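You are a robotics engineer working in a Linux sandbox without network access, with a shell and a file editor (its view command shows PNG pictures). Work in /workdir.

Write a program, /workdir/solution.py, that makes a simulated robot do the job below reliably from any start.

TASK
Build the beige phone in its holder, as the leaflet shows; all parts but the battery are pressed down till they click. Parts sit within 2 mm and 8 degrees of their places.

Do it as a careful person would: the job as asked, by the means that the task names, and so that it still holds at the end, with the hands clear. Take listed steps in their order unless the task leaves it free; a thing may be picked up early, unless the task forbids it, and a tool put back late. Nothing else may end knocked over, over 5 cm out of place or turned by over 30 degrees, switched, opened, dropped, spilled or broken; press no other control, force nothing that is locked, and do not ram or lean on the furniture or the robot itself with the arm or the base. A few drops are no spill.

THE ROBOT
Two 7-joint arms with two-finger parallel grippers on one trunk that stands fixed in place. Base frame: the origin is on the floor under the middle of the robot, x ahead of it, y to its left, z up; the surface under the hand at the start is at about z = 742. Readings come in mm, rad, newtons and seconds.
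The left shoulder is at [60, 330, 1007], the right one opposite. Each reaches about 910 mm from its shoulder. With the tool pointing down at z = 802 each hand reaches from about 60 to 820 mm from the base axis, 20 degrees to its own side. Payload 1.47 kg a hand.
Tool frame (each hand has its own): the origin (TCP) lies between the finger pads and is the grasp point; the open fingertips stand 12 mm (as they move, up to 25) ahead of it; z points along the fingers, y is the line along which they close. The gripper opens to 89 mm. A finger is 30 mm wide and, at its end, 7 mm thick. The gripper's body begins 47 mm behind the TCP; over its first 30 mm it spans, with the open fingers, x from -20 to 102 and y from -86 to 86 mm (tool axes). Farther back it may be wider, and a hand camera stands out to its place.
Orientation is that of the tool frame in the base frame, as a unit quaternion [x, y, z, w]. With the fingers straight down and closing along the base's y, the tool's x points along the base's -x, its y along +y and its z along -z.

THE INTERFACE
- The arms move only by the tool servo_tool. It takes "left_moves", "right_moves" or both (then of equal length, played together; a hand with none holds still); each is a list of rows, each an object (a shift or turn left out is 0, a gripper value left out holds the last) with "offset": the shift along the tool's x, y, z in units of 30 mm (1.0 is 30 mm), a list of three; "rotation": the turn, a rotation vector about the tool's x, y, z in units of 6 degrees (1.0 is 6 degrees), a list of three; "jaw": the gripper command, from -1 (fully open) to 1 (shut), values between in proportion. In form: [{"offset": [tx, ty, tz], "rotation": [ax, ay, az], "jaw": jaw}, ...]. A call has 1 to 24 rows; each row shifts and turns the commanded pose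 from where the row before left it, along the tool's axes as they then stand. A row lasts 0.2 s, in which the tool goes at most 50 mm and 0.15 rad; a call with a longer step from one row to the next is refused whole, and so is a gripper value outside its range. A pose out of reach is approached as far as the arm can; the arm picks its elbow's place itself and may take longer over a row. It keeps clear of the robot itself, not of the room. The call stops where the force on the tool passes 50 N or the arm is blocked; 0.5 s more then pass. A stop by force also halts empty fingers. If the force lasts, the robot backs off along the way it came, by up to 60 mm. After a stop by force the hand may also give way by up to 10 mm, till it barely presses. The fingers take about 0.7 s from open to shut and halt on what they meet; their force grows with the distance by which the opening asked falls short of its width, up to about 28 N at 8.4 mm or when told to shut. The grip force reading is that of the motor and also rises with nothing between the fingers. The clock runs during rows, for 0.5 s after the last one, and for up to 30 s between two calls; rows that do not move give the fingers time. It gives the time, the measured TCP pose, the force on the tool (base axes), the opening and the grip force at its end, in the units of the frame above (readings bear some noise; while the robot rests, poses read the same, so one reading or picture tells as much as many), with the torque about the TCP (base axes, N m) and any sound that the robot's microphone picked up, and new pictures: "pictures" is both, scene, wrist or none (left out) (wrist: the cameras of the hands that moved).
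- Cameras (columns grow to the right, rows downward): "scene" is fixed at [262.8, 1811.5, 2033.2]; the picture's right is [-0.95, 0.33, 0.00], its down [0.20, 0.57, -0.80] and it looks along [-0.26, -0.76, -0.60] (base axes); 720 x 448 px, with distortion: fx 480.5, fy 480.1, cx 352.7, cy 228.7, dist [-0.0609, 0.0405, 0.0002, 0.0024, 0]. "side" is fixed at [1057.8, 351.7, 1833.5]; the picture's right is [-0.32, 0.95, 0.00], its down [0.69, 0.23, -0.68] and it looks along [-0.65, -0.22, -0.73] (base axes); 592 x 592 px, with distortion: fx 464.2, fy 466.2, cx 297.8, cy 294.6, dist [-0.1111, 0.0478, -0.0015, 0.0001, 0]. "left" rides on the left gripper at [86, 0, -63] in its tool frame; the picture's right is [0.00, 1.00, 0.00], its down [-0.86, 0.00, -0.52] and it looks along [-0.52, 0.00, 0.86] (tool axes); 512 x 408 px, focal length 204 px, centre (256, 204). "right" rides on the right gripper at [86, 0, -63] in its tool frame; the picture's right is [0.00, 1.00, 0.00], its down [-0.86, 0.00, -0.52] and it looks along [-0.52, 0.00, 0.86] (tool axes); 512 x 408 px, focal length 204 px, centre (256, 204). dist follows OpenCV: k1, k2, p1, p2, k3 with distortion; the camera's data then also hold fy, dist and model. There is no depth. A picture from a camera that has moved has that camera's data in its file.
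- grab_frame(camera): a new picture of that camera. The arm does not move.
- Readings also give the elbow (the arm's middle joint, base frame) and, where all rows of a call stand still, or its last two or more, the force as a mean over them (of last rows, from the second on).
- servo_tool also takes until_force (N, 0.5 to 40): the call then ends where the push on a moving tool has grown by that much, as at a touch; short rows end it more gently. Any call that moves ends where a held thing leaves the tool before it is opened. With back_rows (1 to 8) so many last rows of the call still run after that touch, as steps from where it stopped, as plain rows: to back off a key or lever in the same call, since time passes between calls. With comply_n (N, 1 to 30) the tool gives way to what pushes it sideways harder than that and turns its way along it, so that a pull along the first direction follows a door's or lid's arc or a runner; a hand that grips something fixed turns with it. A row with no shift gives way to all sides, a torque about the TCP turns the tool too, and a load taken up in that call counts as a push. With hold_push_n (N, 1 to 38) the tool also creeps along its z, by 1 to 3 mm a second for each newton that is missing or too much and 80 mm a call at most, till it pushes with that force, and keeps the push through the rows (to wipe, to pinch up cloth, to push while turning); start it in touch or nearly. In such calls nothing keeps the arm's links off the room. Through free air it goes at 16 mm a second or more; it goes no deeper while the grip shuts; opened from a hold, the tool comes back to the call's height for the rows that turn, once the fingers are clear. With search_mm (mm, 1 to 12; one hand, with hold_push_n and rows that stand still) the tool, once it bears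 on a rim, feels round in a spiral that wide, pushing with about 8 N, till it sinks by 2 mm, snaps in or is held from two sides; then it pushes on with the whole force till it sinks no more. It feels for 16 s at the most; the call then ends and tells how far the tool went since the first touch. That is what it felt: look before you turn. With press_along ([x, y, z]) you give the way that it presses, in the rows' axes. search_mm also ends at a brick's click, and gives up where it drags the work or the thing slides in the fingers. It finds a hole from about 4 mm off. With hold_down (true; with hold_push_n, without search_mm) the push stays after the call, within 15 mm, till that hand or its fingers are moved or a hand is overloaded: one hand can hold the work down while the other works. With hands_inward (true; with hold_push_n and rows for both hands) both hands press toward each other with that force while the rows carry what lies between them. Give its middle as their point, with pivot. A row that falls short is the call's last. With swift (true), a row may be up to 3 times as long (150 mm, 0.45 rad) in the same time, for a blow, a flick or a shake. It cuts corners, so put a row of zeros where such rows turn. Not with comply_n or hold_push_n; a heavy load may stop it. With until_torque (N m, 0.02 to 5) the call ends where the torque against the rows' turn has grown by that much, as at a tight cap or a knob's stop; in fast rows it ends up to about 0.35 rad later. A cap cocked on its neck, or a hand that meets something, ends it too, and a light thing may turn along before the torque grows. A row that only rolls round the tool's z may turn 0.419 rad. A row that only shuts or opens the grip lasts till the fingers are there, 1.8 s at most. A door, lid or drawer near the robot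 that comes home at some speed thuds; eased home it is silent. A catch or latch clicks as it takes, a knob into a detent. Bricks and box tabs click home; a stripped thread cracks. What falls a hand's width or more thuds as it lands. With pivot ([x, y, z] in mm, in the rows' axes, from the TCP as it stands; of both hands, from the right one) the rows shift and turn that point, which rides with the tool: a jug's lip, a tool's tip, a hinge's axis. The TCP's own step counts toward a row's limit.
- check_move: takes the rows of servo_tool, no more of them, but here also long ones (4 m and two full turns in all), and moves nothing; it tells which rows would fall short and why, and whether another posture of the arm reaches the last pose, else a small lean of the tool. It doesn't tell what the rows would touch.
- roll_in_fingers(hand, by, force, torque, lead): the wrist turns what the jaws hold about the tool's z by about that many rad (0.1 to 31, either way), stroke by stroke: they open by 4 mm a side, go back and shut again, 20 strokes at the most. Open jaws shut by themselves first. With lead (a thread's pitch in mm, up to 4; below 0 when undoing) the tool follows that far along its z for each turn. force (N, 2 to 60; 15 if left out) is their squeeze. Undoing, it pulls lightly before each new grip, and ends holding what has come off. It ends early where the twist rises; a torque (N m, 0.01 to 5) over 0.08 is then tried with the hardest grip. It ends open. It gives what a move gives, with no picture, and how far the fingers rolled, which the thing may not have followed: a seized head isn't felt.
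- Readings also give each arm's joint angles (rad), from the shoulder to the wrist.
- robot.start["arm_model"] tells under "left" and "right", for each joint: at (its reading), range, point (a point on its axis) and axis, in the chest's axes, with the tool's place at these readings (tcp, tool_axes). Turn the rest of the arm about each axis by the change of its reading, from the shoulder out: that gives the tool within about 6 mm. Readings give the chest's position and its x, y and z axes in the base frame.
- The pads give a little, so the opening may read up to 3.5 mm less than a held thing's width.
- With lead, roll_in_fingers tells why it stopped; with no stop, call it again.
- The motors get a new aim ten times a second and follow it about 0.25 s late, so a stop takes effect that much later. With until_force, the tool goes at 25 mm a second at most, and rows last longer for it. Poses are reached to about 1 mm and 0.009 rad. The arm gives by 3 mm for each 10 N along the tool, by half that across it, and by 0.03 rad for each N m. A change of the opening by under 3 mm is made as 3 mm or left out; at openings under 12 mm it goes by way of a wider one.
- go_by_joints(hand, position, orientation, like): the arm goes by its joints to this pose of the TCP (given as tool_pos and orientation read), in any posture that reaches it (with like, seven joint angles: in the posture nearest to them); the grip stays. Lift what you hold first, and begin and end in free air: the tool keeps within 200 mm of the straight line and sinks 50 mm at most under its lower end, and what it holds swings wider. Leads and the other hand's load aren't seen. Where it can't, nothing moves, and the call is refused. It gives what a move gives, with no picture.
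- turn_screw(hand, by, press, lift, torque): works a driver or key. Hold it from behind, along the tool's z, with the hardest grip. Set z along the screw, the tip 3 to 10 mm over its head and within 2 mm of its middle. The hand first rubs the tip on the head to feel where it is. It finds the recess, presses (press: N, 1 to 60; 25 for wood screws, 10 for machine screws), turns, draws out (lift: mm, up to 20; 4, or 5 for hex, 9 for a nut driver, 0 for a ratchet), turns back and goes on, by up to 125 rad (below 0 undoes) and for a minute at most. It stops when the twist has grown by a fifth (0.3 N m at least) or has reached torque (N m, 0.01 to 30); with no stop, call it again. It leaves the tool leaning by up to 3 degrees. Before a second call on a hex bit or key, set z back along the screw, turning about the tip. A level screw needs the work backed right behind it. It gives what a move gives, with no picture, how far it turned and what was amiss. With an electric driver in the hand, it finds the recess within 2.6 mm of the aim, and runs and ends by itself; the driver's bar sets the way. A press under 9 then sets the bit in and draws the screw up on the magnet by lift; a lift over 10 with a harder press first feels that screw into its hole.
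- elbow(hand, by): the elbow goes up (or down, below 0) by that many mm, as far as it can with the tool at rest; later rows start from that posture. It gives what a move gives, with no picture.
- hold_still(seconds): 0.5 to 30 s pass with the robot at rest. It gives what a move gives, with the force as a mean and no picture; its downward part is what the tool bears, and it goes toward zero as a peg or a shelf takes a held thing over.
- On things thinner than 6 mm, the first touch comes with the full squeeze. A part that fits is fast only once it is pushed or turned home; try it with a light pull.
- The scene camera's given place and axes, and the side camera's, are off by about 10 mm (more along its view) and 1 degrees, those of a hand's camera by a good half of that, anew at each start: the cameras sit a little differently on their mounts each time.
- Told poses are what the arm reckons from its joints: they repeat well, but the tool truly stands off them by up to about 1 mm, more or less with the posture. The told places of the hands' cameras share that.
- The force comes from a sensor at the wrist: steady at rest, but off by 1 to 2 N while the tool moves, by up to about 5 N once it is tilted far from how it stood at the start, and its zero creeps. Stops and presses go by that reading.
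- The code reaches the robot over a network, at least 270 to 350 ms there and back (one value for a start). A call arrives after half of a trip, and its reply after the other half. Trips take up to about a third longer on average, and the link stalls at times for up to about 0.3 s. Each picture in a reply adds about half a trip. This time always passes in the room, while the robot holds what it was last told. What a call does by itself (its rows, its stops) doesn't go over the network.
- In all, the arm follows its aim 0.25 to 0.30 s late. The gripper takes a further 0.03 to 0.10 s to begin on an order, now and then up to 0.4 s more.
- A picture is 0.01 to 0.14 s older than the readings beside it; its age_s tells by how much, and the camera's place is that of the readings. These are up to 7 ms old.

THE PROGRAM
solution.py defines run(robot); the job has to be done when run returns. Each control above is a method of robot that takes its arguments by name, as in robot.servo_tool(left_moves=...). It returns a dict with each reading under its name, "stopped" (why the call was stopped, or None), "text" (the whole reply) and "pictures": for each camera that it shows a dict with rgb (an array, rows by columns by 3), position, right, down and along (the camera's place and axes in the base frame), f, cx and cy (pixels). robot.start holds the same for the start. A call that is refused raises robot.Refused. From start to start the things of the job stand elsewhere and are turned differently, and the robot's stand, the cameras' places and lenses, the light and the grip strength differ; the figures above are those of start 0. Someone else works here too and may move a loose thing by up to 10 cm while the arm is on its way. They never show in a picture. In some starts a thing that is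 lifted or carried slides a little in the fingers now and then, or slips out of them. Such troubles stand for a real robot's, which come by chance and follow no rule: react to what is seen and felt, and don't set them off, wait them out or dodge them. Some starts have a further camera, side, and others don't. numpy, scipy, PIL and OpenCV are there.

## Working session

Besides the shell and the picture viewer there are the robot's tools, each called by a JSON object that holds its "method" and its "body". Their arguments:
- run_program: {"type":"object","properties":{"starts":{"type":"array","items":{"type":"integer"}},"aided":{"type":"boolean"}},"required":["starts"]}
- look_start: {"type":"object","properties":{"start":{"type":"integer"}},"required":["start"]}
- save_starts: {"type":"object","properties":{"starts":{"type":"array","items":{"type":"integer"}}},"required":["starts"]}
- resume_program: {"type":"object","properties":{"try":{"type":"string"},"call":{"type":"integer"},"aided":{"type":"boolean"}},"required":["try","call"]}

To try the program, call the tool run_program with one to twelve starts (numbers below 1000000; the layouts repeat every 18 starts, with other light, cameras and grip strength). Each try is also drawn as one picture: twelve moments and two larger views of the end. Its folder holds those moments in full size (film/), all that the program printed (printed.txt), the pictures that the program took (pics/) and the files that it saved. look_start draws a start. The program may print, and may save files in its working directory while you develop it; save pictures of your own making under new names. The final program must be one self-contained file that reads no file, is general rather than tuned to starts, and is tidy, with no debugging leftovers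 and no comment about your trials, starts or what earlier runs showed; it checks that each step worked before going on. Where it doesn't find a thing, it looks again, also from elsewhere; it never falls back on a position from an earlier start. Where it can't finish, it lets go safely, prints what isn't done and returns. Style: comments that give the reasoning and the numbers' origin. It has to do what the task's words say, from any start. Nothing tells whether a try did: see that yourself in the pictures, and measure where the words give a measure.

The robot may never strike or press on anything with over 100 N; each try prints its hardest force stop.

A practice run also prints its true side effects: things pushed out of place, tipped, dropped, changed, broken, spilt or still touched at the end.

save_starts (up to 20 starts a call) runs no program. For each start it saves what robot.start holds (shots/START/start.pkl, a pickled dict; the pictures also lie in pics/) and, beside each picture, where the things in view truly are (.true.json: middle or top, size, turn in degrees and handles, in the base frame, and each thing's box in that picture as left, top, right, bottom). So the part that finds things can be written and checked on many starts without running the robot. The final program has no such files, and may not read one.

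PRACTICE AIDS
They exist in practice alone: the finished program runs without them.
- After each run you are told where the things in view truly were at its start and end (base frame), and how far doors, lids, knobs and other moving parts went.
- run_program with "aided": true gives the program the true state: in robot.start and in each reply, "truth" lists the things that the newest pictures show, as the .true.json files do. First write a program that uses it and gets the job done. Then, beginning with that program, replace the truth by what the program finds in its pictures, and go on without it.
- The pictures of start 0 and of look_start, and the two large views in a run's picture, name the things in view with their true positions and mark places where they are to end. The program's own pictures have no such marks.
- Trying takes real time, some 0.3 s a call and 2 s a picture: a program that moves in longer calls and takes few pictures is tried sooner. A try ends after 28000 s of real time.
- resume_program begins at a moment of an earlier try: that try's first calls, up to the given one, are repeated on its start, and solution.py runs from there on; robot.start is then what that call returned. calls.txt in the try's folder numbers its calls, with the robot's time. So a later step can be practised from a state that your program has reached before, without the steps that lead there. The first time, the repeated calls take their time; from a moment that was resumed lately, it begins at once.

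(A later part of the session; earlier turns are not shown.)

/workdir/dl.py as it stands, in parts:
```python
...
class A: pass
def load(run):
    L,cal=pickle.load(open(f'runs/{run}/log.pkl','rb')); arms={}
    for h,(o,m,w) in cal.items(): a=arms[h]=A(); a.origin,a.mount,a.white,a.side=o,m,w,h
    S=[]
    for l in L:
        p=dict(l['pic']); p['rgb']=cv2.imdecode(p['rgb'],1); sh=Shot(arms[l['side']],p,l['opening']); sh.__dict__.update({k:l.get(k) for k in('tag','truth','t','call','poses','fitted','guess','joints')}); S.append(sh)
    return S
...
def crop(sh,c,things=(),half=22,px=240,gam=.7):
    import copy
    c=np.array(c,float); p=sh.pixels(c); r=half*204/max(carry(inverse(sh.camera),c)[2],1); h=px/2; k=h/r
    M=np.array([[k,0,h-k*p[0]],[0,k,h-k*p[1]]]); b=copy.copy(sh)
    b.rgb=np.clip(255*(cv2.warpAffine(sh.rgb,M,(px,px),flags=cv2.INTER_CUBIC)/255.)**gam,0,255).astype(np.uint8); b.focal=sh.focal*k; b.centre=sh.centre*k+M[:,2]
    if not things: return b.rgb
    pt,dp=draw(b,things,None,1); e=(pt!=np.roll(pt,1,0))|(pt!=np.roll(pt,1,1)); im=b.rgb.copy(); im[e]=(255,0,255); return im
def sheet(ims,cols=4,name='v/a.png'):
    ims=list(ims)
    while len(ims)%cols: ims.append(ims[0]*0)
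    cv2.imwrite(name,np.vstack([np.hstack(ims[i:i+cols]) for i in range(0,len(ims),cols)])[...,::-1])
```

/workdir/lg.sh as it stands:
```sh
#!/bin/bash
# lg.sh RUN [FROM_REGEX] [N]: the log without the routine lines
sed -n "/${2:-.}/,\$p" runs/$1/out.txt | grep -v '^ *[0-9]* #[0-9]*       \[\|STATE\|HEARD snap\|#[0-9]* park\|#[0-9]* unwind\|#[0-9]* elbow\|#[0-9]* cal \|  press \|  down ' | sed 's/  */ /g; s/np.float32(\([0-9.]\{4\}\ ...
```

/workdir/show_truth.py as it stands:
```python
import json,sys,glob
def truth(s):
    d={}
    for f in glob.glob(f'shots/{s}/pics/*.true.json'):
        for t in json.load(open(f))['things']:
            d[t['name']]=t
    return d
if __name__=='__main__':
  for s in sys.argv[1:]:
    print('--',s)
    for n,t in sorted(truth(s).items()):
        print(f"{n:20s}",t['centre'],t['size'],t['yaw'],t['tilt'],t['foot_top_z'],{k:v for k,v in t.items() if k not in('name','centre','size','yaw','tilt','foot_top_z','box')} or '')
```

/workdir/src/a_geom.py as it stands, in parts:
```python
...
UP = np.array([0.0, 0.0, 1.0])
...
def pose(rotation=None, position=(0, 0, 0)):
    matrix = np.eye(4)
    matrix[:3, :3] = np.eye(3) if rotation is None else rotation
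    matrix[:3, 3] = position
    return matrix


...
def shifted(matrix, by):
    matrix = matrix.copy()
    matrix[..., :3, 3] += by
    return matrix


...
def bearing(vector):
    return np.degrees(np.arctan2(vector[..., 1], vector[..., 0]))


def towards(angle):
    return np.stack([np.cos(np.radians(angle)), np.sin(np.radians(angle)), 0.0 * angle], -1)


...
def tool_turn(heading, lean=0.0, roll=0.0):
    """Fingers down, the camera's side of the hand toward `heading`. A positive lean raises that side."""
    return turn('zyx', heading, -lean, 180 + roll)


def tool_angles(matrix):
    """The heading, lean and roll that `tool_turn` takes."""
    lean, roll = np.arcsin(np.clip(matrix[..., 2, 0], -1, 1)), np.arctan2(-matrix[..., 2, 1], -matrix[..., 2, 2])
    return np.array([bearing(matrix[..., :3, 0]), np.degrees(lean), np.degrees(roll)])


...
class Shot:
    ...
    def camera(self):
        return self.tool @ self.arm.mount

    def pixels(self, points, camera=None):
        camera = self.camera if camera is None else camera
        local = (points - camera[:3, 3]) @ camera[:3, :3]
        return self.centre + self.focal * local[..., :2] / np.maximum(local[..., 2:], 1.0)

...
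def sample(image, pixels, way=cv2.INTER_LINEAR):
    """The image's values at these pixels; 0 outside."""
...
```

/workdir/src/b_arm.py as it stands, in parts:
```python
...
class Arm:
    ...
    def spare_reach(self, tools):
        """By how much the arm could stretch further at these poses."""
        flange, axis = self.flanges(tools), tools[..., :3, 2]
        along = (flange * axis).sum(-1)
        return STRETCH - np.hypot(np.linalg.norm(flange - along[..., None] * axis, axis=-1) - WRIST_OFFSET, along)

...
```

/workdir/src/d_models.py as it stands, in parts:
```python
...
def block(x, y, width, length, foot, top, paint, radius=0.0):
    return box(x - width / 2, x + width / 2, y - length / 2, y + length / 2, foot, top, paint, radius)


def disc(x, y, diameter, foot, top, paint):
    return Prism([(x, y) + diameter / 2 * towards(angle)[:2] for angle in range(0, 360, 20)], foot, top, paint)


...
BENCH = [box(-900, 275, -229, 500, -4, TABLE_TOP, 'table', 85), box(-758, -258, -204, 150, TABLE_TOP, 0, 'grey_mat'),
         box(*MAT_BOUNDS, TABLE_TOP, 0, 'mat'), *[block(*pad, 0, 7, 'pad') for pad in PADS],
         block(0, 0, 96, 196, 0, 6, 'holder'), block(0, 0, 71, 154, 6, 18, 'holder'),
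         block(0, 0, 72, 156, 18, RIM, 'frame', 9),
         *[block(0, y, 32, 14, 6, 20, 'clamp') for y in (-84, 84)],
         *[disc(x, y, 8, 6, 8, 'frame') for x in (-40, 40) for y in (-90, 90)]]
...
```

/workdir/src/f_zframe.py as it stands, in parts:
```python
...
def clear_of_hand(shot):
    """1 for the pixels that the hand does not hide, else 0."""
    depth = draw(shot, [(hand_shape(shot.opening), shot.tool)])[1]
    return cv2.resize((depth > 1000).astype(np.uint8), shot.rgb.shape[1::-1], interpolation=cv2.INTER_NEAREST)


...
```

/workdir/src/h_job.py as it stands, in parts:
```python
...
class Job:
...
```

```bash
cd /workdir; export OMP_NUM_THREADS=1 OPENBLAS_NUM_THREADS=1; cat > t30.py <<'E'
from dl import *
S=load('018_start10')
for i,s in enumerate(S):
    if s.tag not in('survey',): print(i,s.tag,s.camera[:3,3].round(),tool_angles(s.tool).round(), end=' | ')
E
python3 t30.py | cut -c1-6000; python3 - <<'E'
import pickle,numpy as np,sys
sys.path.insert(0,'/workdir')
from show_truth import truth
print({k:(v['centre'],v['size'],v['yaw'],v['foot_top_z']) for k,v in truth(10).items() if k not in ('new battery','new main board')})
E
```

```text
0 cal [ 57. -16. 135.] [-62.  -0.  -0.] | 1 cal [ 10. -25. 163.] [ 9. 25. -0.] | 2 cal [-23.  62. 136.] [59. -0.  0.] | 3 cal [ 63.  10. 135.] [59. -0.  0.] | 4 cal [-31. -11. 164.] [118.  25.   0.] | 5 cal [-39.  39. 136.] [178.  -0.  -0.] | 6 cal [-79.   8. 112.] [165.  -0.   0.] | 7 cal [ 16. -51. 131.] [-117.    0.   -0.] | 8 cal [ -3.  35. 158.] [173.  25.  -0.] | 9 cal [-60.  10. 130.] [123.  -0.  -0.] | 10 cal [ 24.  63. 130.] [123.   0.  -0.] | 11 cal [-19.  20. 159.] [63. 25. -0.] | 12 cal [ 43. -40. 130.] [ 3. -0. -0.] | 13 cal [ 79.   8. 106.] [15.  0. -0.] | 34 port board [140.  41. 102.] [120.   0.  -0.]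 | 35 port board [111.  91.  73.] [120. -24.  -0.] | 36 down:port board [  4.  14. 110.] [90. -0. -0.] | 37 port board [ -1. -48.  99.] [100.  -0.  -0.] | 38 port board [-15. -89.  83.] [-120.  -24.   -0.] | 39 FITTED:port board [ -57. -120.  124.] [-135.    0.    0.] | 40 main board [215.  26. 101.] [-160.   -0.   -0.] | 41 main board [262.  59.  72.] [ 40. -24.  -0.] | 42 down:main board [ 13. 134. 107.] [90.  0.  0.] | 43 main board [  6.  64. 112.] [100.  -0.  -0.] | 44 main board [-15.  28.  83.] [-140.  -12.    0.] | 45 FITTED:main board [-49.  -7. 124.] [-135.    0.    0.] | 46 front camera [138. -56.  88.] [-160.  -12.    0.] | 47 front camera [184. -27.  72.] [ 40. -24.   0.] | 48 down:front camera [ -2. 161. 108.] [90.  0.  0.] | 49 front camera [-8. 85. 98.] [100. -12.   0.] | 50 front camera [-30.  51.  83.] [-140.  -24.    0.] | 51 FITTED:front camera [-77.  32. 124.] [-150.   -0.    0.] | 52 earpiece [ 83. 122. 103.] [160.  -0.  -0.] | 53 earpiece [ 18.  67. 102.] [-140.  -24.    0.] | 54 down:earpiece [154. 154. 121.] [80. 30.  0.] | 55 earpiece [147. 132.  88.] [ 80. -12.  -0.] | 56 earpiece [ 99. 134.  88.] [160. -24.   0.] | 57 down:earpiece [157. 168. 115.] [80. 24.  0.] | 58 earpiece [148. 133.  87.] [ 80. -12.  -0.] | 59 earpiece [ 99. 135.  88.] [160. -24.  -0.] | 60 down:earpiece [ 17. 119. 140.] [90. 24. -0.] | 61 earpiece [15. 71. 98.] [160.   0.  -0.] | 62 earpiece [-31.  70.  84.] [-180.  -12.    0.] | 63 FITTED:earpiece [-57.  75. 124.] [180.   0.   0.] | 64 wide camera [  90. -188.   88.] [-180.  -12.   -0.] | 65 wide camera [ 144. -175.   73.] [ 20. -24.  -0.] | 66 down:wide camera [-111.   48.  109.] [180.  -0.  -0.] | 67 wide camera [-24.  46.  98.] [-160.   -0.    0.] | 68 wide camera [-59.  16.  84.] [-140.  -24.    0.] | 69 FITTED:wide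 camera [-95.   8. 125.] [-150.   -0.    0.] | 70 main camera [ 218. -181.   89.] [-160.  -12.    0.] | 71 main camera [ 256. -155.   59.] [ 40. -24.  -0.] | 72 down:main camera [-20. 147. 112.] [90.  0. -0.] | 73 main camera [-23.  68. 115.] [100.  -0.  -0.] | 74 main camera [21. 83. 85.] [ 20. -24.   0.] | 75 FITTED:main camera [ 48. 105. 126.] [30.  0. -0.] | 76 speaker box [ 73. -13.  87.] [100. -12.  -0.] | 77 speaker box [ 46. -54.  74.] [-140.  -24.   -0.] | 78 down:speaker box [-49. -57. 112.] [180.  -0.   0.] | 79 speaker box [ 24. -59. 101.] [-180.   -0.    0.] | 80 speaker box [-20. -75.  86.] [-160.  -24.   -0.] | 81 FITTED:speaker box [-55. -78. 124.] [-165.   -0.   -0.] | 82 headphone socket [ 115. -122.   95.] [180.   0.   0.] | 83 headphone socket [  71. -141.   64.] [-160.  -24.   -0.] | 84 down:headphone socket [-108.  -61.  109.] [180.  -0.   0.] | 85 headphone socket [-16. -63.  99.] [180.  -0.  -0.] | 86 headphone socket [-60. -80.  85.] [-160.  -24.    1.] | 87 FITTED:headphone socket [-96. -83. 125.] [-165.   -0.   -0.] | 88 vibration motor [-50.  82.  97.] [-180.  -12.   -0.] | 89 vibration motor [-5. 92. 64.] [ 20. -24.   0.] | 96 vibration motor [-96. -31.  79.] [140. -24.  -0.] | 97 vibration motor [-40. -77.  79.] [140. -12.  -0.] | 98 vibration motor [-33.  -6.  66.] [ 80. -24.  -0.] | 99 vibration motor [-107.  -16.   79.] [140. -24.  -0.] | 120 vibration motor [-44.  95.  95.] [120. -12.  -0.] | 121 vibration motor [-3. 82. 65.] [  0. -24.   0.] | 122 vibration motor [  0.  95. 111.] [40.  0. -0.] | 123 vibration motor [ 57. 115.  80.] [ 20. -24.   0.] | 124 vibration motor [-37.  81.  97.] [40.  0.  0.] | 125 vibration motor [ 9. 97. 65.] [ 20. -24.  -0.] | 
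{'port board': ([623.0, -131.0, 744.0], [24.0, 18.0, 4.0], -84.0, [742.0, 746.0]), 'earpiece': ([705.0, -73.0, 745.0], [16.0, 8.0, 5.0], -62.0, [742.0, 747.0]), 'main camera': ([407.0, -222.0, 746.0], [14.0, 14.0, 7.0], -71.0, [742.0, 749.0]), 'wide camera': ([395.0, -96.0, 745.0], [11.0, 11.0, 6.0], 103.0, [742.0, 748.0]), 'headphone socket': ([460.0, -105.0, 752.0], [7.0, 14.0, 5.0], -90.0, [749.0, 754.0]), 'speaker box': ([555.0, -67.0, 745.0], [14.0, 17.0, 5.0], -75.0, [742.0, 747.0]), 'flex cable': ([574.0, 109.0, 748.0], [14.0, 101.0, 6.0], 34.0, [745.0, 751.0]), 'upper cover': ([423.0, -161.0, 745.0], [48.0, 45.0, 6.0], -30.0, [742.0, 748.0]), 'lower cover': ([478.0, 136.0, 743.0], [52.0, 24.0, 6.0], 171.0, [738.0, 748.0]), 'back shell': ([617.0, 235.0, 751.0], [72.0, 156.0, 19.0], 72.0, [742.0, 761.0]), 'camera window': ([435.0, -11.0, 749.0], [19.0, 38.0, 3.0], -118.0, [741.0, 757.0]), 'charger board': ([465.0, 360.0, 757.0], [56.0, 30.0, 16.0], -90.0, [749.0, 765.0]), 'contact frame': ([555.0, 360.0, 748.0], [69.0, 47.0, 12.0], -90.0, [742.0, 754.0])}
```

```bash
cd /workdir; export OMP_NUM_THREADS=1 OPENBLAS_NUM_THREADS=1; cat > t30.py <<'E'
from dl import *
S=load('018_start10')
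B=[(BENCH,np.eye(4))]
ims=[]
for i,c in [(88,(-30,82,8)),(89,(-30,82,8)),(123,(10,84,8)),(96,(-40,-30,10)),(77,(30,-80,10)),(35,(45,80,8))]:
    ims+= [crop(S[i],c,(),35,400,.55)]
sheet(ims,3)
E
python3 t30.py
```

```text
(no output)
```

View /workdir/v/a.png

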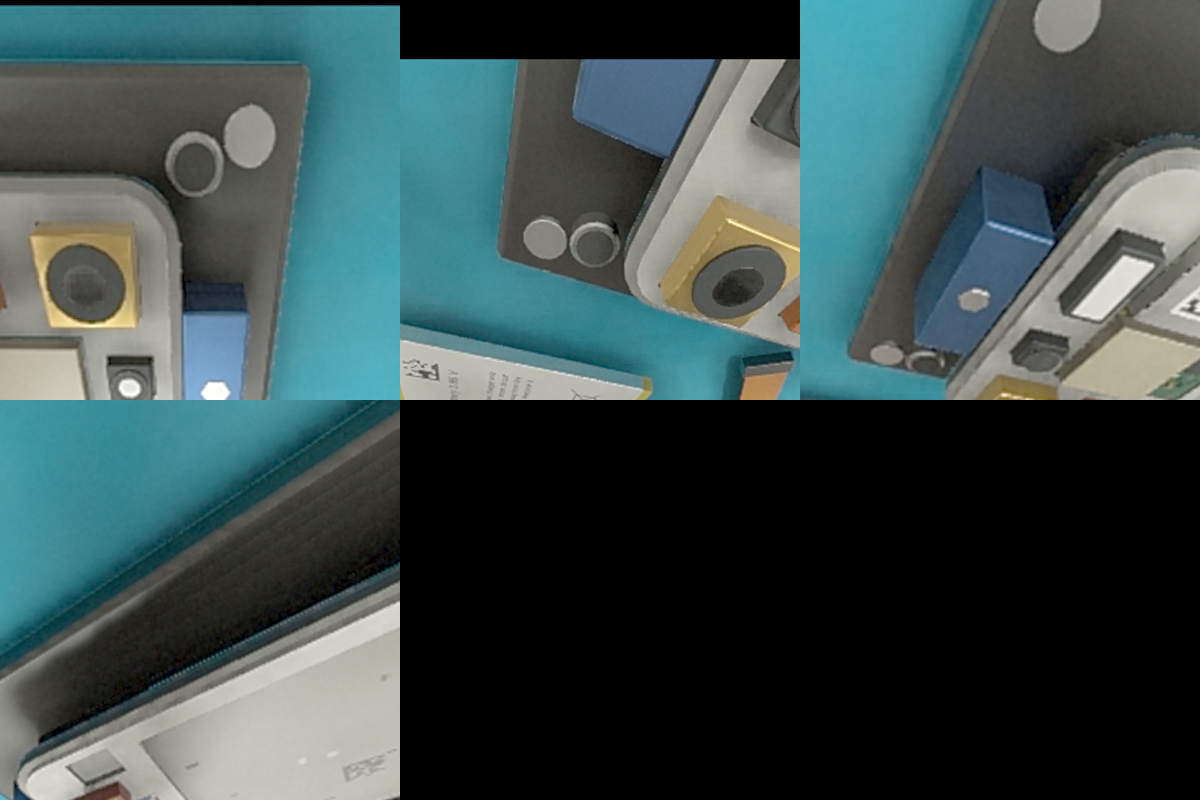

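```bash
cd /workdir; export OMP_NUM_THREADS=1 OPENBLAS_NUM_THREADS=1; cat > t31.py <<'E'
"""fit the holder's edges"""
from dl import *
S=[]
for r in ('018_start10','018_start4','018_start13'):
    L=load(r); S+=[s for s in L if np.hypot(*s.camera[:2,3])<190 and 'back shell' not in s.fitted and not s.tag.startswith(('down','FITTED'))][::2]
V=[]
for s in S:
    g=cv2.GaussianBlur(np.sqrt(s.rgb.astype(np.float32)+10),(0,0),.7); gx,gy=cv2.Sobel(g,cv2.CV_32F,1,0),cv2.Sobel(g,cv2.CV_32F,0,1)
    m=np.sqrt((gx**2+gy**2).sum(2)); m=m/(m+2)*clear_of_hand(s); V.append((s,m))
print(len(V))
def score(P): return np.mean([sample(m,s.pixels(P)).mean() for s,m in V])
t=np.linspace(-1,1,20)
def scan(name,f,A,B):
    R=np.array([[score(f(a,b)) for b in B] for a in A]); out=[]
    D=cv2.dilate(R,np.ones((5,5)))
    for i,j in sorted(zip(*np.nonzero(R==D)),key=lambda ij:-R[ij])[:4]: out.append(f'({A[i]:.1f},{B[j]:.1f}) {R[i,j]:.3f}')
    print(name,*out,flush=True)
Z=np.arange(0,26,.5)
for sg in(1,-1):
    scan(f'plate x {sg}',lambda a,z:np.c_[sg*a+0*t,80*t,z+0*t],np.arange(30,52,.5),Z)
    scan(f'plate y {sg}',lambda a,z:np.c_[40*t,sg*a+0*t,z+0*t],np.arange(94,104,.5),Z[:24])
    scan(f'clamp y {sg}',lambda a,z:np.c_[12*t,sg*a+0*t,z+0*t],np.arange(76,96,.5),Z[10:])
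    scan(f'clamp x {sg}',lambda a,z:np.c_[np.sign(t)*a,sg*(85+4*np.cos(t*7)),z+0*t],np.arange(10,22,.5),Z[10:])
ring=towards(np.arange(0,360,20))
for z in(7,8,8.5,9):
  for d in(7,8,9):
    scan(f'screw z{z} d{d}',lambda x,y:np.concatenate([ring*d/2+(a*x,b*y,z) for a in(1,-1) for b in(1,-1)]),np.arange(38,43,.5),np.arange(87,93,.5))
E
python3 t31.py
```

```text
117
plate x 1 (47.0,7.0) 0.467 (35.5,23.5) 0.457 (34.0,25.0) 0.445 (32.5,20.0) 0.350
plate y 1 (98.5,7.0) 0.340 (95.5,1.5) 0.285
clamp y 1 (78.5,23.5) 0.404 (77.0,25.5) 0.393 (90.5,22.5) 0.345 (78.0,15.0) 0.327
clamp x 1 (16.0,22.0) 0.385 (15.5,6.5) 0.312 (18.5,14.0) 0.312 (19.0,12.0) 0.311
plate x -1 (36.5,23.5) 0.400 (35.0,25.0) 0.394 (48.0,6.5) 0.383 (50.5,1.0) 0.339
plate y -1 (97.0,7.0) 0.373 (99.5,1.0) 0.353 (95.0,1.5) 0.312
clamp y -1 (77.5,24.0) 0.385 (79.5,17.0) 0.355 (95.5,7.5) 0.354 (89.0,22.5) 0.349
clamp x -1 (16.0,22.0) 0.372 (16.5,10.0) 0.321 (11.0,11.5) 0.314 (15.0,5.0) 0.312
screw z7 d7 (39.5,90.0) 0.340 (42.5,92.5) 0.295
screw z7 d8 (39.5,90.0) 0.349 (42.5,92.5) 0.307
screw z7 d9 (39.5,90.0) 0.342 (42.5,92.5) 0.317
screw z8 d7 (39.5,89.5) 0.362 (42.5,92.5) 0.298
screw z8 d8 (39.5,89.5) 0.377 (42.5,92.5) 0.308
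screw z8 d9 (39.0,89.5) 0.365 (42.5,92.5) 0.318
screw z8.5 d7 (39.0,89.5) 0.371 (42.5,92.5) 0.301
screw z8.5 d8 (39.0,89.5) 0.390 (42.5,92.5) 0.309
screw z8.5 d9 (39.0,89.5) 0.375 (42.5,92.5) 0.316
screw z9 d7 (39.0,89.5) 0.377 (42.5,92.5) 0.305
screw z9 d8 (39.0,89.5) 0.396 (42.5,92.5) 0.309
screw z9 d9 (39.0,89.5) 0.380 (42.5,92.5) 0.313
```

```bash
cd /workdir; export OMP_NUM_THREADS=1 OPENBLAS_NUM_THREADS=1; cat > t32.py <<'E'
from dl import *
S=[]
for r in ('018_start10','018_start4','018_start13','018_start5','018_start6','018_start16'):
    for s in load(r):
        if 'back shell' in s.fitted: continue
        for c in [(36,0,14),(-36,0,14),(30,78,14),(-30,-78,14)]:
            d=s.camera[:3,3]-c; p=s.pixels(np.array(c,float))
            out=d[0]*np.sign(c[0]) if c[1]==0 else d[1]*np.sign(c[1])
            if 40<p[0]<470 and 20<p[1]<330 and clear_of_hand(s)[int(p[1]),int(p[0])] and out>0.9*d[2]: S.append((np.linalg.norm(d),c,s,out/d[2]))
S.sort(key=lambda x:x[0]); print([(round(x[0]),x[1],round(x[3],1)) for x in S[:12]])
sheet([crop(s,c,(),40,400,.5) for _,c,s,_ in S[:6]],3)
E
python3 t32.py
```

```text
[(63, (30, 78, 14), np.float64(0.9)), (90, (36, 0, 14), np.float64(1.1)), (97, (-36, 0, 14), np.float64(1.1)), (109, (36, 0, 14), np.float64(1.5)), (113, (-30, -78, 14), np.float64(1.1)), (125, (-36, 0, 14), np.float64(1.0)), (132, (30, 78, 14), np.float64(1.0)), (138, (30, 78, 14), np.float64(0.9)), (138, (30, 78, 14), np.float64(1.4)), (141, (-36, 0, 14), np.float64(1.0)), (145, (-36, 0, 14), np.float64(0.9)), (145, (30, 78, 14), np.float64(1.0))]
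```

View /workdir/v/a.png

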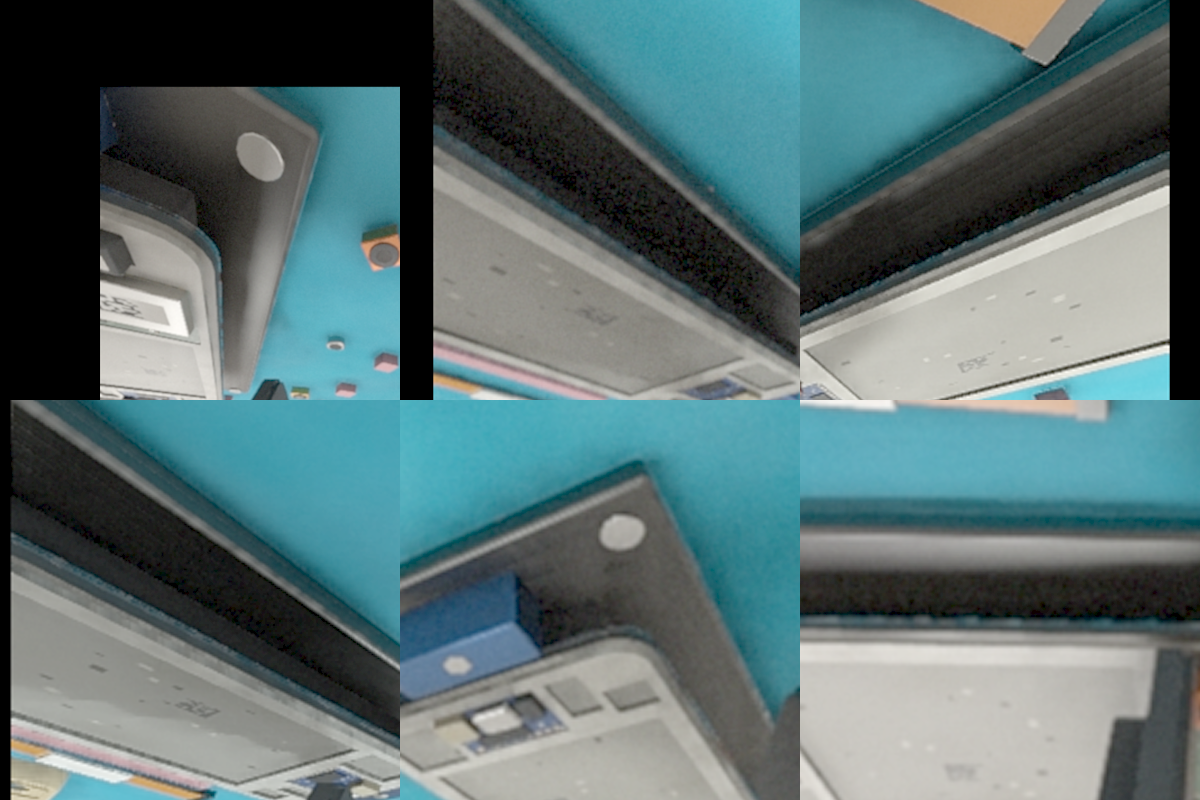

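```bash
cd /workdir; export OMP_NUM_THREADS=1 OPENBLAS_NUM_THREADS=1; cat >> t32.py <<'E'
H=[block(-.5,.5,95,196,0,8,'holder'),block(-.5,.5,60,144,8,20,'black'),block(-.5,.5,72,156,20,24.5,'frame',9),*[block(-.5,.5+y,32,12,8,22,'clamp') for y in(-84,84)],
   *[disc(x-.5,y+.5,8,8,9,'silver') for x in(-39,39) for y in(-89.5,89.5)],*[disc(-.5,y+.5,5,22,23,'silver') for y in(-84,84)]]
ims=[]
for i in (0,3,4):
    _,c,s,_=S[i]; ims.append(crop(s,c,(),30,500,.4))
for i in (0,3,4):
    _,c,s,_=S[i]; ims.append(crop(s,c,[(H,np.eye(4))],30,500,.4))
sheet(ims,3)
E
python3 t32.py >/dev/null
```

```text
(no output)
```

View /workdir/v/a.png

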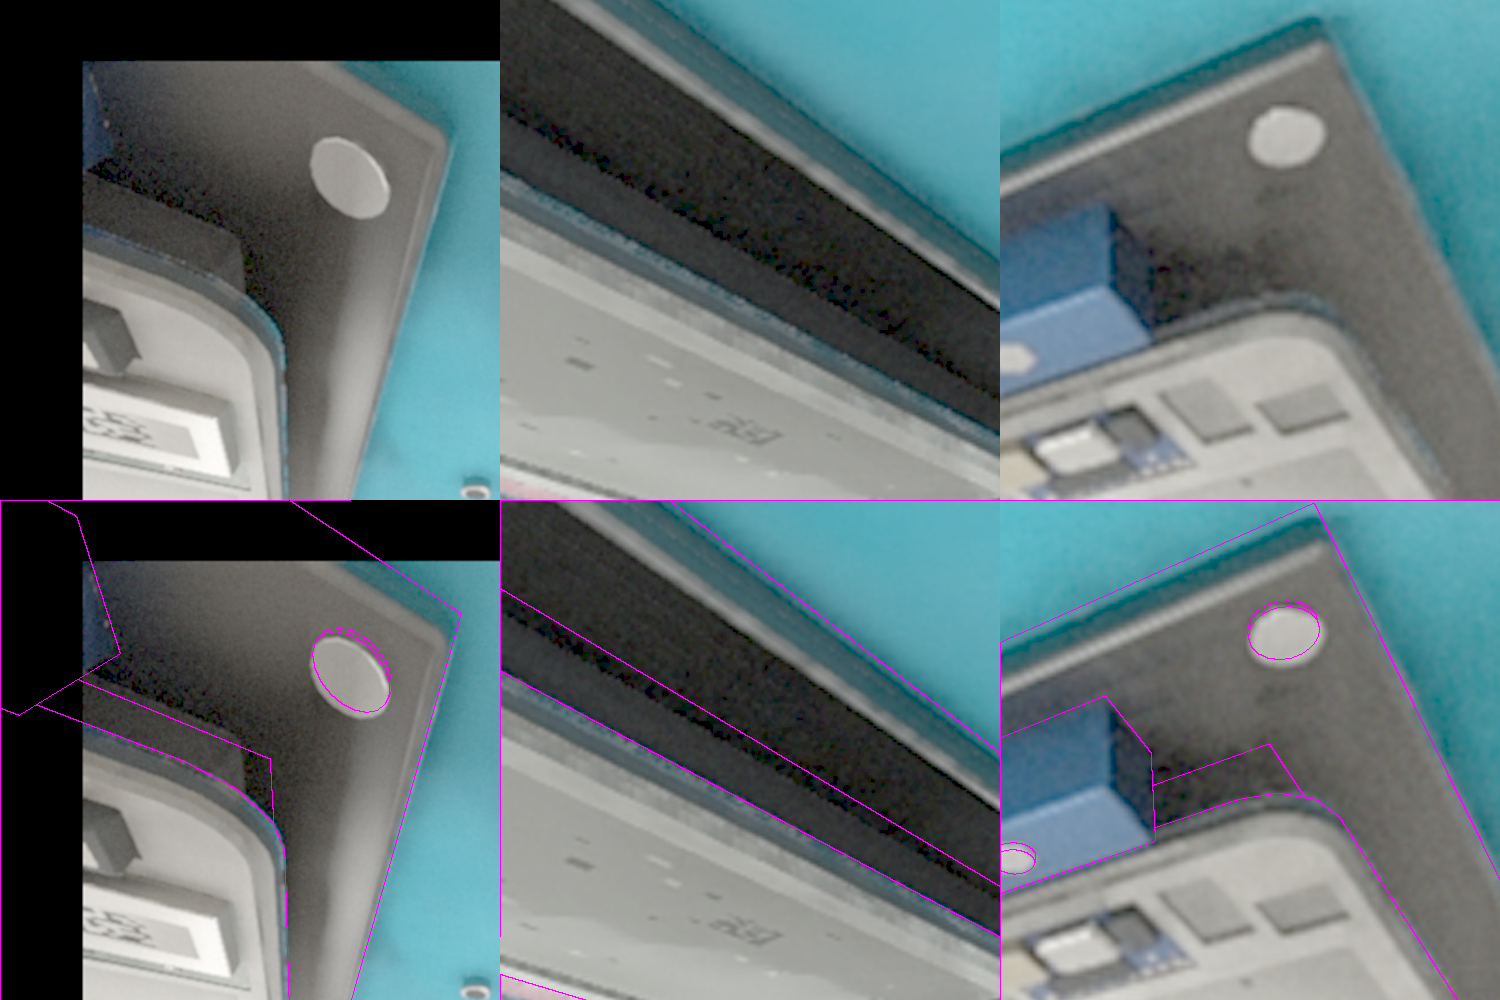

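```bash
cd /workdir; grep -n -A18 "press front camera" runs/018_start5/out.txt | sed 's/  */ /g' | head -44; grep -A12 "press front camera" runs/018_start4/out.txt | sed 's/  */ /g'; grep -A16 "press back shell" runs/018_start4/out.txt | sed 's/  */ /g'
```

```text
134: 775 #353 press front camera left cost 4.18 [15. 0. 10.] at [-0.3 0.1 0.3] [-0.2 -0.3 1. ]
135- 776 #354 [ 0. -0.6 0.4] [ 0.4 -1. 2.6]
136- 778 #355 [ 0. -0.9 0.3] [ 0.5 -0.5 3.6]
137- 780 #356 [-0.1 -0.6 0.2] [ 0.7 -1.4 5.1]
138- 781 #357 [ 0. -0.5 0.2] [ 0.9 -1.4 6. ]
139- 783 #358 [ 0. -0.8 0.1] [-0. -0.1 6.3]
140- 785 #359 [-0.1 -0.8 0. ] [ 0.3 -0.8 8.3]
141- 786 #360 [-0.1 -0.6 0. ] [ 0.5 -1.6 9.5]
142- 788 #361 [-0.1 -0.9 0. ] [ 0.5 -0.5 10.4]
143- 790 #362 [-0.1 -0.9 -0.1] [ 0.7 -0.7 11.5]
144- 791 #363 [-0.1 -0.7 -0.3] [ 0.1 -1.6 13.7]
145- 793 #364 [ 0. -0.9 -0.3] [ 0.2 -0.7 14.5]
146- 794 #365 [-0.1 -0.9 -0.3] [ 0.5 -1.2 15.6]
147- 796 #366 [ 0. -0.6 -0.3] [ 0.6 -1.7 16.7]
148- 798 #367 [-0.1 -0.7 -0.4] [ 1. -1.4 18.3]
149- 801 #369 STATE front camera
150- 813 #375 close front camera [-5.4 69. 24.7] 179 t0 score 4.1 err [-1.1 -0.1 0.5] yaw -1 true tilt 0 exp 4.1 other 4.0 mark [np.float32(0.89712286), 0.08]
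151- 813 #375 MOVE front camera left cost 1.43 w 8 pick [89. 12. -0.] put [90. 12. -0.] tw -21 -20 tip [ -0. -10.5 3.5] goal [-5.5 69.5 25. ] 0
152- 825 #380 grip front camera miss [0.4 0.2 0.1] width 7.9 / 8
--
157: 860 #399 press front camera left cost 4.18 [15. 0. 10.] at [ 0.3 0.1 -0.1] [0.4 0. 3.2]
158- 862 #400 [ 0.1 0.5 -0.4] [ 1. -2.4 5.1]
159- 864 #401 [ 0.1 0.3 -0.5] [ 1. -1.6 5.9]
160- 865 #402 [ 0.3 0.1 -0.6] [0. 0.2 6. ]
161- 867 #403 [ 0.4 -0. -1.1] [ 0.2 -0.4 7.7]
162- 868 #404 [ 0.4 -0.2 -1.3] [ 0.3 -0.7 8.1]
163- 870 #405 [ 0.3 0.1 -1.7] [ 0.5 -1.3 9.1]
164- 872 #406 [ 0.4 0.1 -1.8] [ 0.9 -2.2 10.6]
165- 874 #407 [ 0.4 -0. -1.9] [ 0.8 -0.9 11.3]
166- 875 #408 [ 0.4 -0.2 -2.1] [ 0.1 0.1 12.9]
167- 877 #409 [ 0.5 -0. -2.2] [ 0.4 -2.2 14.6]
168- 878 #410 [ 0.4 -0.5 -2.5] [ 0.5 -1.4 15.4]
169- 880 #411 [ 0.4 -0.6 -2.5] [ 0.5 0.3 15.8]
170- 882 #412 [ 0.4 -0.6 -2.6] [ 0.7 -0.2 16.9]
171- 884 #413 [ 0.4 -0.5 -2.8] [ 1.3 -2. 19.3]
172- 887 #415 STATE front camera
173- 898 #420 close front camera [-5.5 69.1 24.7] 179 t0 score 4.1 err [-1.2 0.1 0.5] yaw -1 true tilt 0 exp 4.1 other 3.9 mark [np.float32(0.82855797), 0.08]
174- 898 #420 MOVE front camera left cost 1.43 w 8 pick [89. 12. -0.] put [90. 12. -0.] tw -21 -20 tip [ -0. -10.5 3.5] goal [-5.5 69.5 25. ] 0
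175- 911 #425 grip front camera miss [ 0. -0.1 -0.1] width 7.9 / 8
--
180: 947 #445 press front camera left cost 4.18 [15. 0. 10.] at [-0.5 0.4 0. ] [-0.1 -0.5 1. ]
181- 949 #446 [-0.6 -0. -0.3] [-0. 0.4 2.4]
182- 950 #447 [-0.5 0.3 -0.4] [ 0.4 -1. 3.9]
183- 952 #448 [-0.5 0.1 -0.6] [ 0.4 -0.5 4.8]
 453 #219 press front camera right cost 0.0 [180. 0. -0.] at [-0.1 -0.4 1.5] [0.1 0.1 0.5]
 455 #220 [0.1 0.2 1.4] [ 0.2 -0. 2.2]
 456 #221 [-0.1 0.2 1.3] [ 0.9 -0.1 4.3]
 458 #222 [-0.3 0.2 1.2] [ 2.8 -0.7 8. ]
 460 #223 [-0.1 0.1 1.1] [ 1.1 -0.5 8.2]
 461 #224 [-0.1 0. 1.1] [0.3 0.2 9.1]
 463 #225 [-0.1 0. 1. ] [ 1.1 0.1 10.7]
 465 #226 [0. 0.1 0.9] [ 1.7 -0.8 13.5]
 466 #227 HEARD snap
 466 #227 [ 0.5 -0.2 -0.1] [ 1.2 -0.3 14.1]
 471 #230 FITTED front camera err [-0.7 0.7 -0.1] yaw 1 true tilt 0
 471 #230 STATE earpiece
 482 #235 close earpiece [ 76.8 -28.6 -0. ] 156 t0 score 8.0 err [-0.2 0.2 -0.8] yaw 1 true tilt 0 exp 7.8 other 8.0 mark 
 1402 #718 press back shell left cost 0.04 [180. 0. -0.] at [-0.5 -0.3 -0.6] [-0.4 0.1 0.1]
 1404 #719 [-0.5 0.1 -1. ] [ 0. -0.5 2.9]
 1406 #720 [-0.6 0.4 -1. ] [ 0.6 -0.7 4.7]
 1407 #721 [-0.6 0.4 -1. ] [ 0.2 -0.4 5.9]
 1409 #722 [-0.5 0.4 -1.1] [ 0.3 -1.3 7.5]
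 1411 #723 [-0.5 0.4 -1.1] [-0.3 -0.7 8.5]
 1412 #724 [-0.4 0.4 -1.2] [-0.1 -2.4 11.7]
 1414 #725 [-0.5 0.4 -1.2] [ 0.7 -2.4 13. ]
 1416 #726 [-0.4 0.3 -1.2] [ 0.1 -1.9 13.9]
 1418 #727 [-0.3 0.2 -1.2] [ 0.3 -1. 15.9]
 1419 #728 [-0.3 0.2 -1.3] [ 0.4 -1.8 17.5]
 1421 #729 [-0.2 0.1 -1.3] [-0.2 -1. 18.5]
 1423 #730 [-0.3 0. -1.3] [ 0.5 -0.4 19.6]
 1424 #731 [-0.3 0.1 -1.4] [ 0.8 -2.1 22.6]
 1426 #732 HEARD snap
 1426 #732 [-0.3 -0.2 -2. ] [ 0.2 -1.5 22.9]
 1430 #735 FITTED back shell err [ 0.1 -1. 1.6] yaw 0 true tilt 0
```

```bash
cd /workdir; export OMP_NUM_THREADS=1 OPENBLAS_NUM_THREADS=1; cat > t33.py <<'E'
from dl import *
ph=pickle.load(open('v/phones.pkl','rb'))
print(type(ph), list(ph) if isinstance(ph,dict) else len(ph))
from show_truth import truth
for s in range(18):
    if s not in ph: print(s,'no'); continue
    R.start=pickle.load(open(f'shots/{s}/start.pkl','rb')); job=Job(R)
    for a in job.arms: a.origin=shifted(ph[s],-25*UP)
    out=[]
    for a in job.arms:
        out.append([round(float(a.spare_reach(pose(tool_turn(0),(x,y,54))))) for x,y in((-24,65),(-5.5,69.5),(14.5,69.5))])
    print(s,ph[s][:2,3].round(),round(bearing(ph[s][:3,0])),out,[a.shoulder_in_base.round() for a in job.arms][0])
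E
python3 t33.py
```

```text
<class 'dict'> [0, 1, 2, 3, 4, 5, 6, 7, 8, 9, 10, 11, 12, 13, 14, 15, 16, 17]
0 [527. -16.] -135 [[61, 60, 62], [109, 125, 144]] [  60.  330. 1007.]
1 [668. 124.] -135 [[0, 4, 12], [-83, -66, -46]] [  60.  330. 1007.]
2 [632. -53.] -135 [[-46, -47, -44], [29, 44, 62]] [  60.  330. 1007.]
3 [632.  88.] -135 [[21, 23, 30], [-33, -16, 3]] [  60.  330. 1007.]
4 [526. -17.] -135 [[61, 60, 62], [110, 127, 146]] [  60.  330. 1007.]
5 [668.  54.] -135 [[-26, -24, -18], [-48, -32, -13]] [  60.  330. 1007.]
6 [562.  18.] -135 [[52, 51, 55], [62, 79, 98]] [  60.  330. 1007.]
7 [632.  88.] -135 [[20, 23, 29], [-34, -18, 2]] [  60.  330. 1007.]
8 [701. -61.] -136 [[-109, -108, -104], [-32, -17, 1]] [  60.  330. 1007.]
9 [597.  54.] -135 [[38, 39, 45], [14, 31, 50]] [  60.  330. 1007.]
10 [585.   8.] -92 [[48, 36, 27], [18, 25, 35]] [  60.  330. 1007.]
11 [597. -20.] -136 [[2, 1, 5], [50, 65, 84]] [  60.  330. 1007.]
12 [585.  10.] -90 [[51, 38, 29], [18, 23, 33]] [  60.  330. 1007.]
13 [526. -18.] -135 [[61, 60, 62], [111, 128, 147]] [  60.  330. 1007.]
14 [561. -54.] -135 [[12, 10, 12], [95, 110, 129]] [  60.  330. 1007.]
15 [667.  53.] -135 [[-26, -24, -17], [-47, -30, -11]] [  60.  330. 1007.]
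16 [595. -88.] -135 [[-36, -38, -36], [76, 91, 108]] [  60.  330. 1007.]
17 [599.  45.] -136 [[32, 34, 39], [18, 35, 54]] [  60.  330. 1007.]
```

```bash
cd /workdir; python3 - <<'E'
import re,glob,collections
D=collections.defaultdict(list)
for f in sorted(glob.glob('runs/01[78]_start*/out.txt')):
    cur=None;last=None;n=0
    for l in open(f):
        m=re.search(r'press (.*?) (left|right) cost ([\d.]+)',l)
        if m: cur=m.group(1); n=0; cost=m.group(3)
        elif cur and re.match(r' *\d+ #\d+       \[',l): last=float(l.strip()[:-1].split()[-1]); n+=1
        elif cur and 'HEARD snap' in l: D[cur].append(f'{last:.0f}/{n}'); cur=None
for k,v in D.items(): print(k,v)
E
grep -n "STATE" runs/018_start5/out.txt | head -20
```

```text
port board ['10/5', '11/5', '11/6', '10/5', '12/6', '11/5', '10/6', '10/5']
main board ['11/6', '12/6', '13/8', '11/6', '11/6', '12/6', '12/8', '12/7']
front camera ['15/9', '13/7', '12/8', '15/8', '14/8', '14/7', '13/8']
earpiece ['12/6', '15/9', '15/10', '14/7', '10/6', '16/8', '14/8']
wide camera ['14/8', '15/9', '12/7', '15/9', '13/7', '14/8', '18/11']
main camera ['15/9', '15/10', '10/6', '14/9', '11/6']
speaker box ['15/7', '14/7', '15/7', '13/6', '17/8']
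headphone socket ['10/6', '14/7', '14/8', '15/8', '18/10']
vibration motor ['13/6', '10/6', '11/6', '12/6']
flex cable ['11/6', '11/6']
lower cover ['17/9', '19/10']
upper cover ['18/11', '15/10']
back shell ['22/12', '23/13']
camera window ['13/9', '13/8']
31:   191 #89 STATE port board
37:   247 #106 STATE port board
50:   282 #126 STATE main board
57:   324 #146 STATE main board
72:   369 #170 STATE front camera
78:   393 #184 STATE front camera
87:   439 #201 STATE front camera
123:   703 #319 STATE front camera
132:   750 #342 STATE front camera
149:   801 #369 STATE front camera
155:   836 #387 STATE front camera
172:   887 #415 STATE front camera
178:   922 #433 STATE front camera
195:   974 #461 STATE front camera
201:  1006 #477 STATE front camera
218:  1059 #506 STATE front camera
```

```bash
cd /workdir; W=200 ./lg.sh 018_start6 "FITTED wide" 30; echo; W=200 ./lg.sh 018_start16 "FITTED battery" 22; echo; W=200 ./lg.sh 018_start10 "FITTED headphone" 14
```

```text
 717 #361 FITTED wide camera err [-0.6 0.5 -1.1] yaw -3 tt 0
 717 #361 direct inf detour inf
 730 #367 close main camera [-15.1 173.3 4.8] 180 t180 score 5.4 err [-0.4 0.6 -1.3] yaw -0 tt 180 exp 5.4 other 5.4
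 730 #367 direct inf detour 5.56
 730 #367 MOVE main camera right cost 5.56 w 14 pick [-90. -12. -0.] put [80. 66. -0.] tw 110 -102 tip [-0. -6. 3.8] goal [159.3 110.9 8.6] 102
 739 #372 grip main camera miss [0.3 -0.2 -0.6] width 14.0 / 14
 755 #378 touch 0.3 off [183.6 45.5 -16.]
 772 #387 close main camera [158.9 110.1 7.1] -10 t90 score 3.1 err [-0.3 1.2 -0.5] yaw -0 tt 90 exp 3.1 other 3.0
 772 #387 direct inf detour 15.19
 772 #387 MOVE main camera right cost 15.19 w 14 pick [-100. -0. 0.] put [-100. -0. -0.] tw 107 107 tip [0. 7. 3.] goal [159.3 110.8 7.] 90
 777 #389 SHORT right [35.1 -11.8 13.8] 65.16 [-14.2 75.9 77.7 83.3 106.9 -94.7 -175.1]
 779 #390 MISS right [35.1 -11.9 27.1] 65.16 [-14.1 75.8 77.6 83.3 106.9 -94.6 -175.1] 106.74 216.99 [-100.1 -0. 0.]
 797 #400 grip main camera miss [-0.6 0.5 -0.6] width 14.0 / 14
 806 #406 touch -0.0 off [182.7 45.8 -18.]
 825 #415 close main camera [158.1 111.8 6.8] 170 t90 score 3.2 err [-0.4 0.8 -0.8] yaw -0 tt 90 exp 3.2 other 3.2
 825 #415 direct inf detour 18.19
 825 #415 MOVE main camera right cost 18.19 w 14 pick [-100. -0. 0.] put [-100. -0. -0.] tw 107 107 tip [-0. -2.5 3.] goal [159.3 110.8 7.] 90
 841 #421 grip main camera miss [-0.5 0.3 0.4] width 14.0 / 14
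 847 #425 touch 0.19 off [183.2 45.3 -17.8]
 866 #434 close main camera [158.7 110.4 7.1] 171 t90 score 3.1 err [0.1 0.8 -0.5] yaw 1 tt 90 exp 3.1 other 3.1
 866 #434 direct inf detour 21.2
 866 #434 MOVE main camera right cost 21.2 w 14 pick [-99. -0. 0.] put [-100. -0. -0.] tw 108 107 tip [0. 0. 3.] goal [159.3 110.8 7.] 90
 882 #440 grip main camera miss [0.4 -0.4 0.3] width 14.0 / 14
 888 #444 touch -0.25 off [183.7 45.8 -18.3]
 907 #453 close main camera [158.8 111. 7.3] 168 t90 score 3.0 err [-0.3 0.7 -0.3] yaw -0 tt 90 exp 3.0 other 3.0
 907 #453 direct inf detour 24.17
 907 #453 MOVE main camera right cost 24.17 w 14 pick [-102. -0. 0.] put [-100. -0. -0.] tw 105 107 tip [-0. -7. 3.] goal [159.3 110.8 7.] 90
 922 #458 grip main camera miss [0.1 0.3 -0.2] width 14.0 / 14
 931 #464 touch 0.5 off [183. 45.9 -17.5]
 950 #473 close main camera [158.8 111.5 7.3] 170 t90 score 3.0 err [-0.4 1.2 -0.3] yaw -0 tt 90 exp 3.0 other 3.0

 1005 #511 FITTED battery err [1.5 -1.5 -0.1] yaw -0 tt 0
 1025 #519 close flex cable [-147.9 -46.3 -0.1] 178 t0 score 5.3 err [0.3 -0.9 0.1] yaw -0 tt 0 exp 5.3 other 5.3
 1025 #519 MOVE flex cable left cost 0.0 w 14 pick [88. 0. -0.] put [90. 0. -0.] tw -22 -7 tip [-0. 0. 3.2] goal [3.5 -11. 27.5] 0
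 1037 #525 grip flex cable miss [0.4 0.3 -0.1] width 0.0 / 14
 1040 #527 TROUBLE the fingers did not close on the flex cable as they should
 1049 #531 close flex cable [-153. -46.5 6.8] 179 t90 score 1.0 err [-0.1 -0.3 -0.1] yaw 1 tt 90 exp -0.9 other 1.0
 1082 #546 sought flex cable [-153.1 -46.1 7.2] 177 t90 score 1.3 err [-0.2 0. 0.3] yaw -1 tt 90 
 1102 #553 close flex cable [-153.4 -46.3 6.7] 177 t90 score 2.8 err [-0.5 -0.2 -0.2] yaw -1 tt 90 exp 2.8 other 2.3
 1102 #553 direct inf detour inf
 1102 #553 TROUBLE there is no way to grip the flex cable
 1109 #557 close flex cable [-153.3 -46. 6.7] 177 t90 score 2.8 err [-0.4 0.1 -0.2] yaw -1 tt 90 exp 2.8 other 2.8
 1109 #557 direct inf detour inf
 1109 #557 TROUBLE there is no way to grip the flex cable
 1117 #561 close flex cable [-153.6 -46.1 6.7] 177 t90 score 2.8 err [-0.7 0.1 -0.2] yaw -1 tt 90 exp 2.8 other 2.3
 1117 #561 direct inf detour inf
 1117 #561 TROUBLE there is no way to grip the flex cable
 1125 #565 close flex cable [-153.6 -46.2 6.8] 177 t90 score 2.8 err [-0.7 -0. -0.1] yaw -1 tt 90 exp 2.8 other 2.3
 1125 #565 direct inf detour inf
 1125 #565 TROUBLE there is no way to grip the flex cable
 1133 #569 close flex cable [-153.5 -46.2 6.7] 177 t90 score 2.8 err [-0.6 -0.1 -0.2] yaw -1 tt 90 exp 2.8 other 2.3
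 1133 #569 direct inf detour inf
 1133 #569 TROUBLE there is no way to grip the flex cable

 955 #475 FITTED headphone socket err [-0.4 0.4 -0.6] yaw 0 tt 0
 955 #475 direct inf detour 2.02
 970 #482 close vibration motor [-35.9 81. 8.6] 14 t0 score 0.8 err [-0.4 1.4 0.2] yaw -0 tt 0 exp 0.8 other 0.8
 1002 #498 sought vibration motor [-32.8 -84. 11.3] 37 t121 score 3.6 err [3.8 -165.6 0.8] yaw 0 tt 0 
 1019 #506 close vibration motor [-44.9 -73.4 12.3] 28 t139 score 1.3 err [-8.1 -153.9 -0.1] yaw -0 tt 0 (old) exp -1.0 other 1.3
 1019 #506 sought vibration motor [-44.4 -69.1 12.1] 15 t130 score 2.7 err [-8.2 -150.7 1.2] yaw -0 tt 0 (old) 
 1032 #512 close vibration motor [-38.8 -51.9 26.2] 138 t125 score 0.9 err [-3.9 -133.3 14.4] yaw -0 tt 0 (old) exp 0.9 other 0.9
 1043 #516 SHORT right [-2.5 -2.6 -0.6] 0.47 [41. 51.4 -5.1 70.8 -2.3 49.7 39.2]
 1054 #522 SHORT right [-1.7 -2.7 -0.4] 0.52 [52.2 4.2 -9.8 146.4 -15.1 22.5 56.3]
 1131 #569 survey back shell [-225.6 30.6 -0.2] 161 t0 score 5.0 err [0.1 -1.7 0.9] yaw -1 tt 0 
 1131 #569 survey battery [-105.4 85.9 6.7] 0 t0 score 6.3 err [0.2 0.8 0.3] yaw -0 tt 0 
 1131 #569 survey upper cover [170.5 -161.8 -0.3] 60 t0 score 6.4 err [0.4 0.6 0.3] yaw 0 tt 0 
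 1131 #569 survey lower cover [-126.8 -106. -1.7] -99 t12 score 6.7 err [0.7 0.7 0.9] yaw 0 tt 10 
 1131 #569 survey flex cable [-99.7 -10.5 3.2] 124 t0 score 4.4 err [0. 0.3 0.8] yaw -0 tt 0 
```

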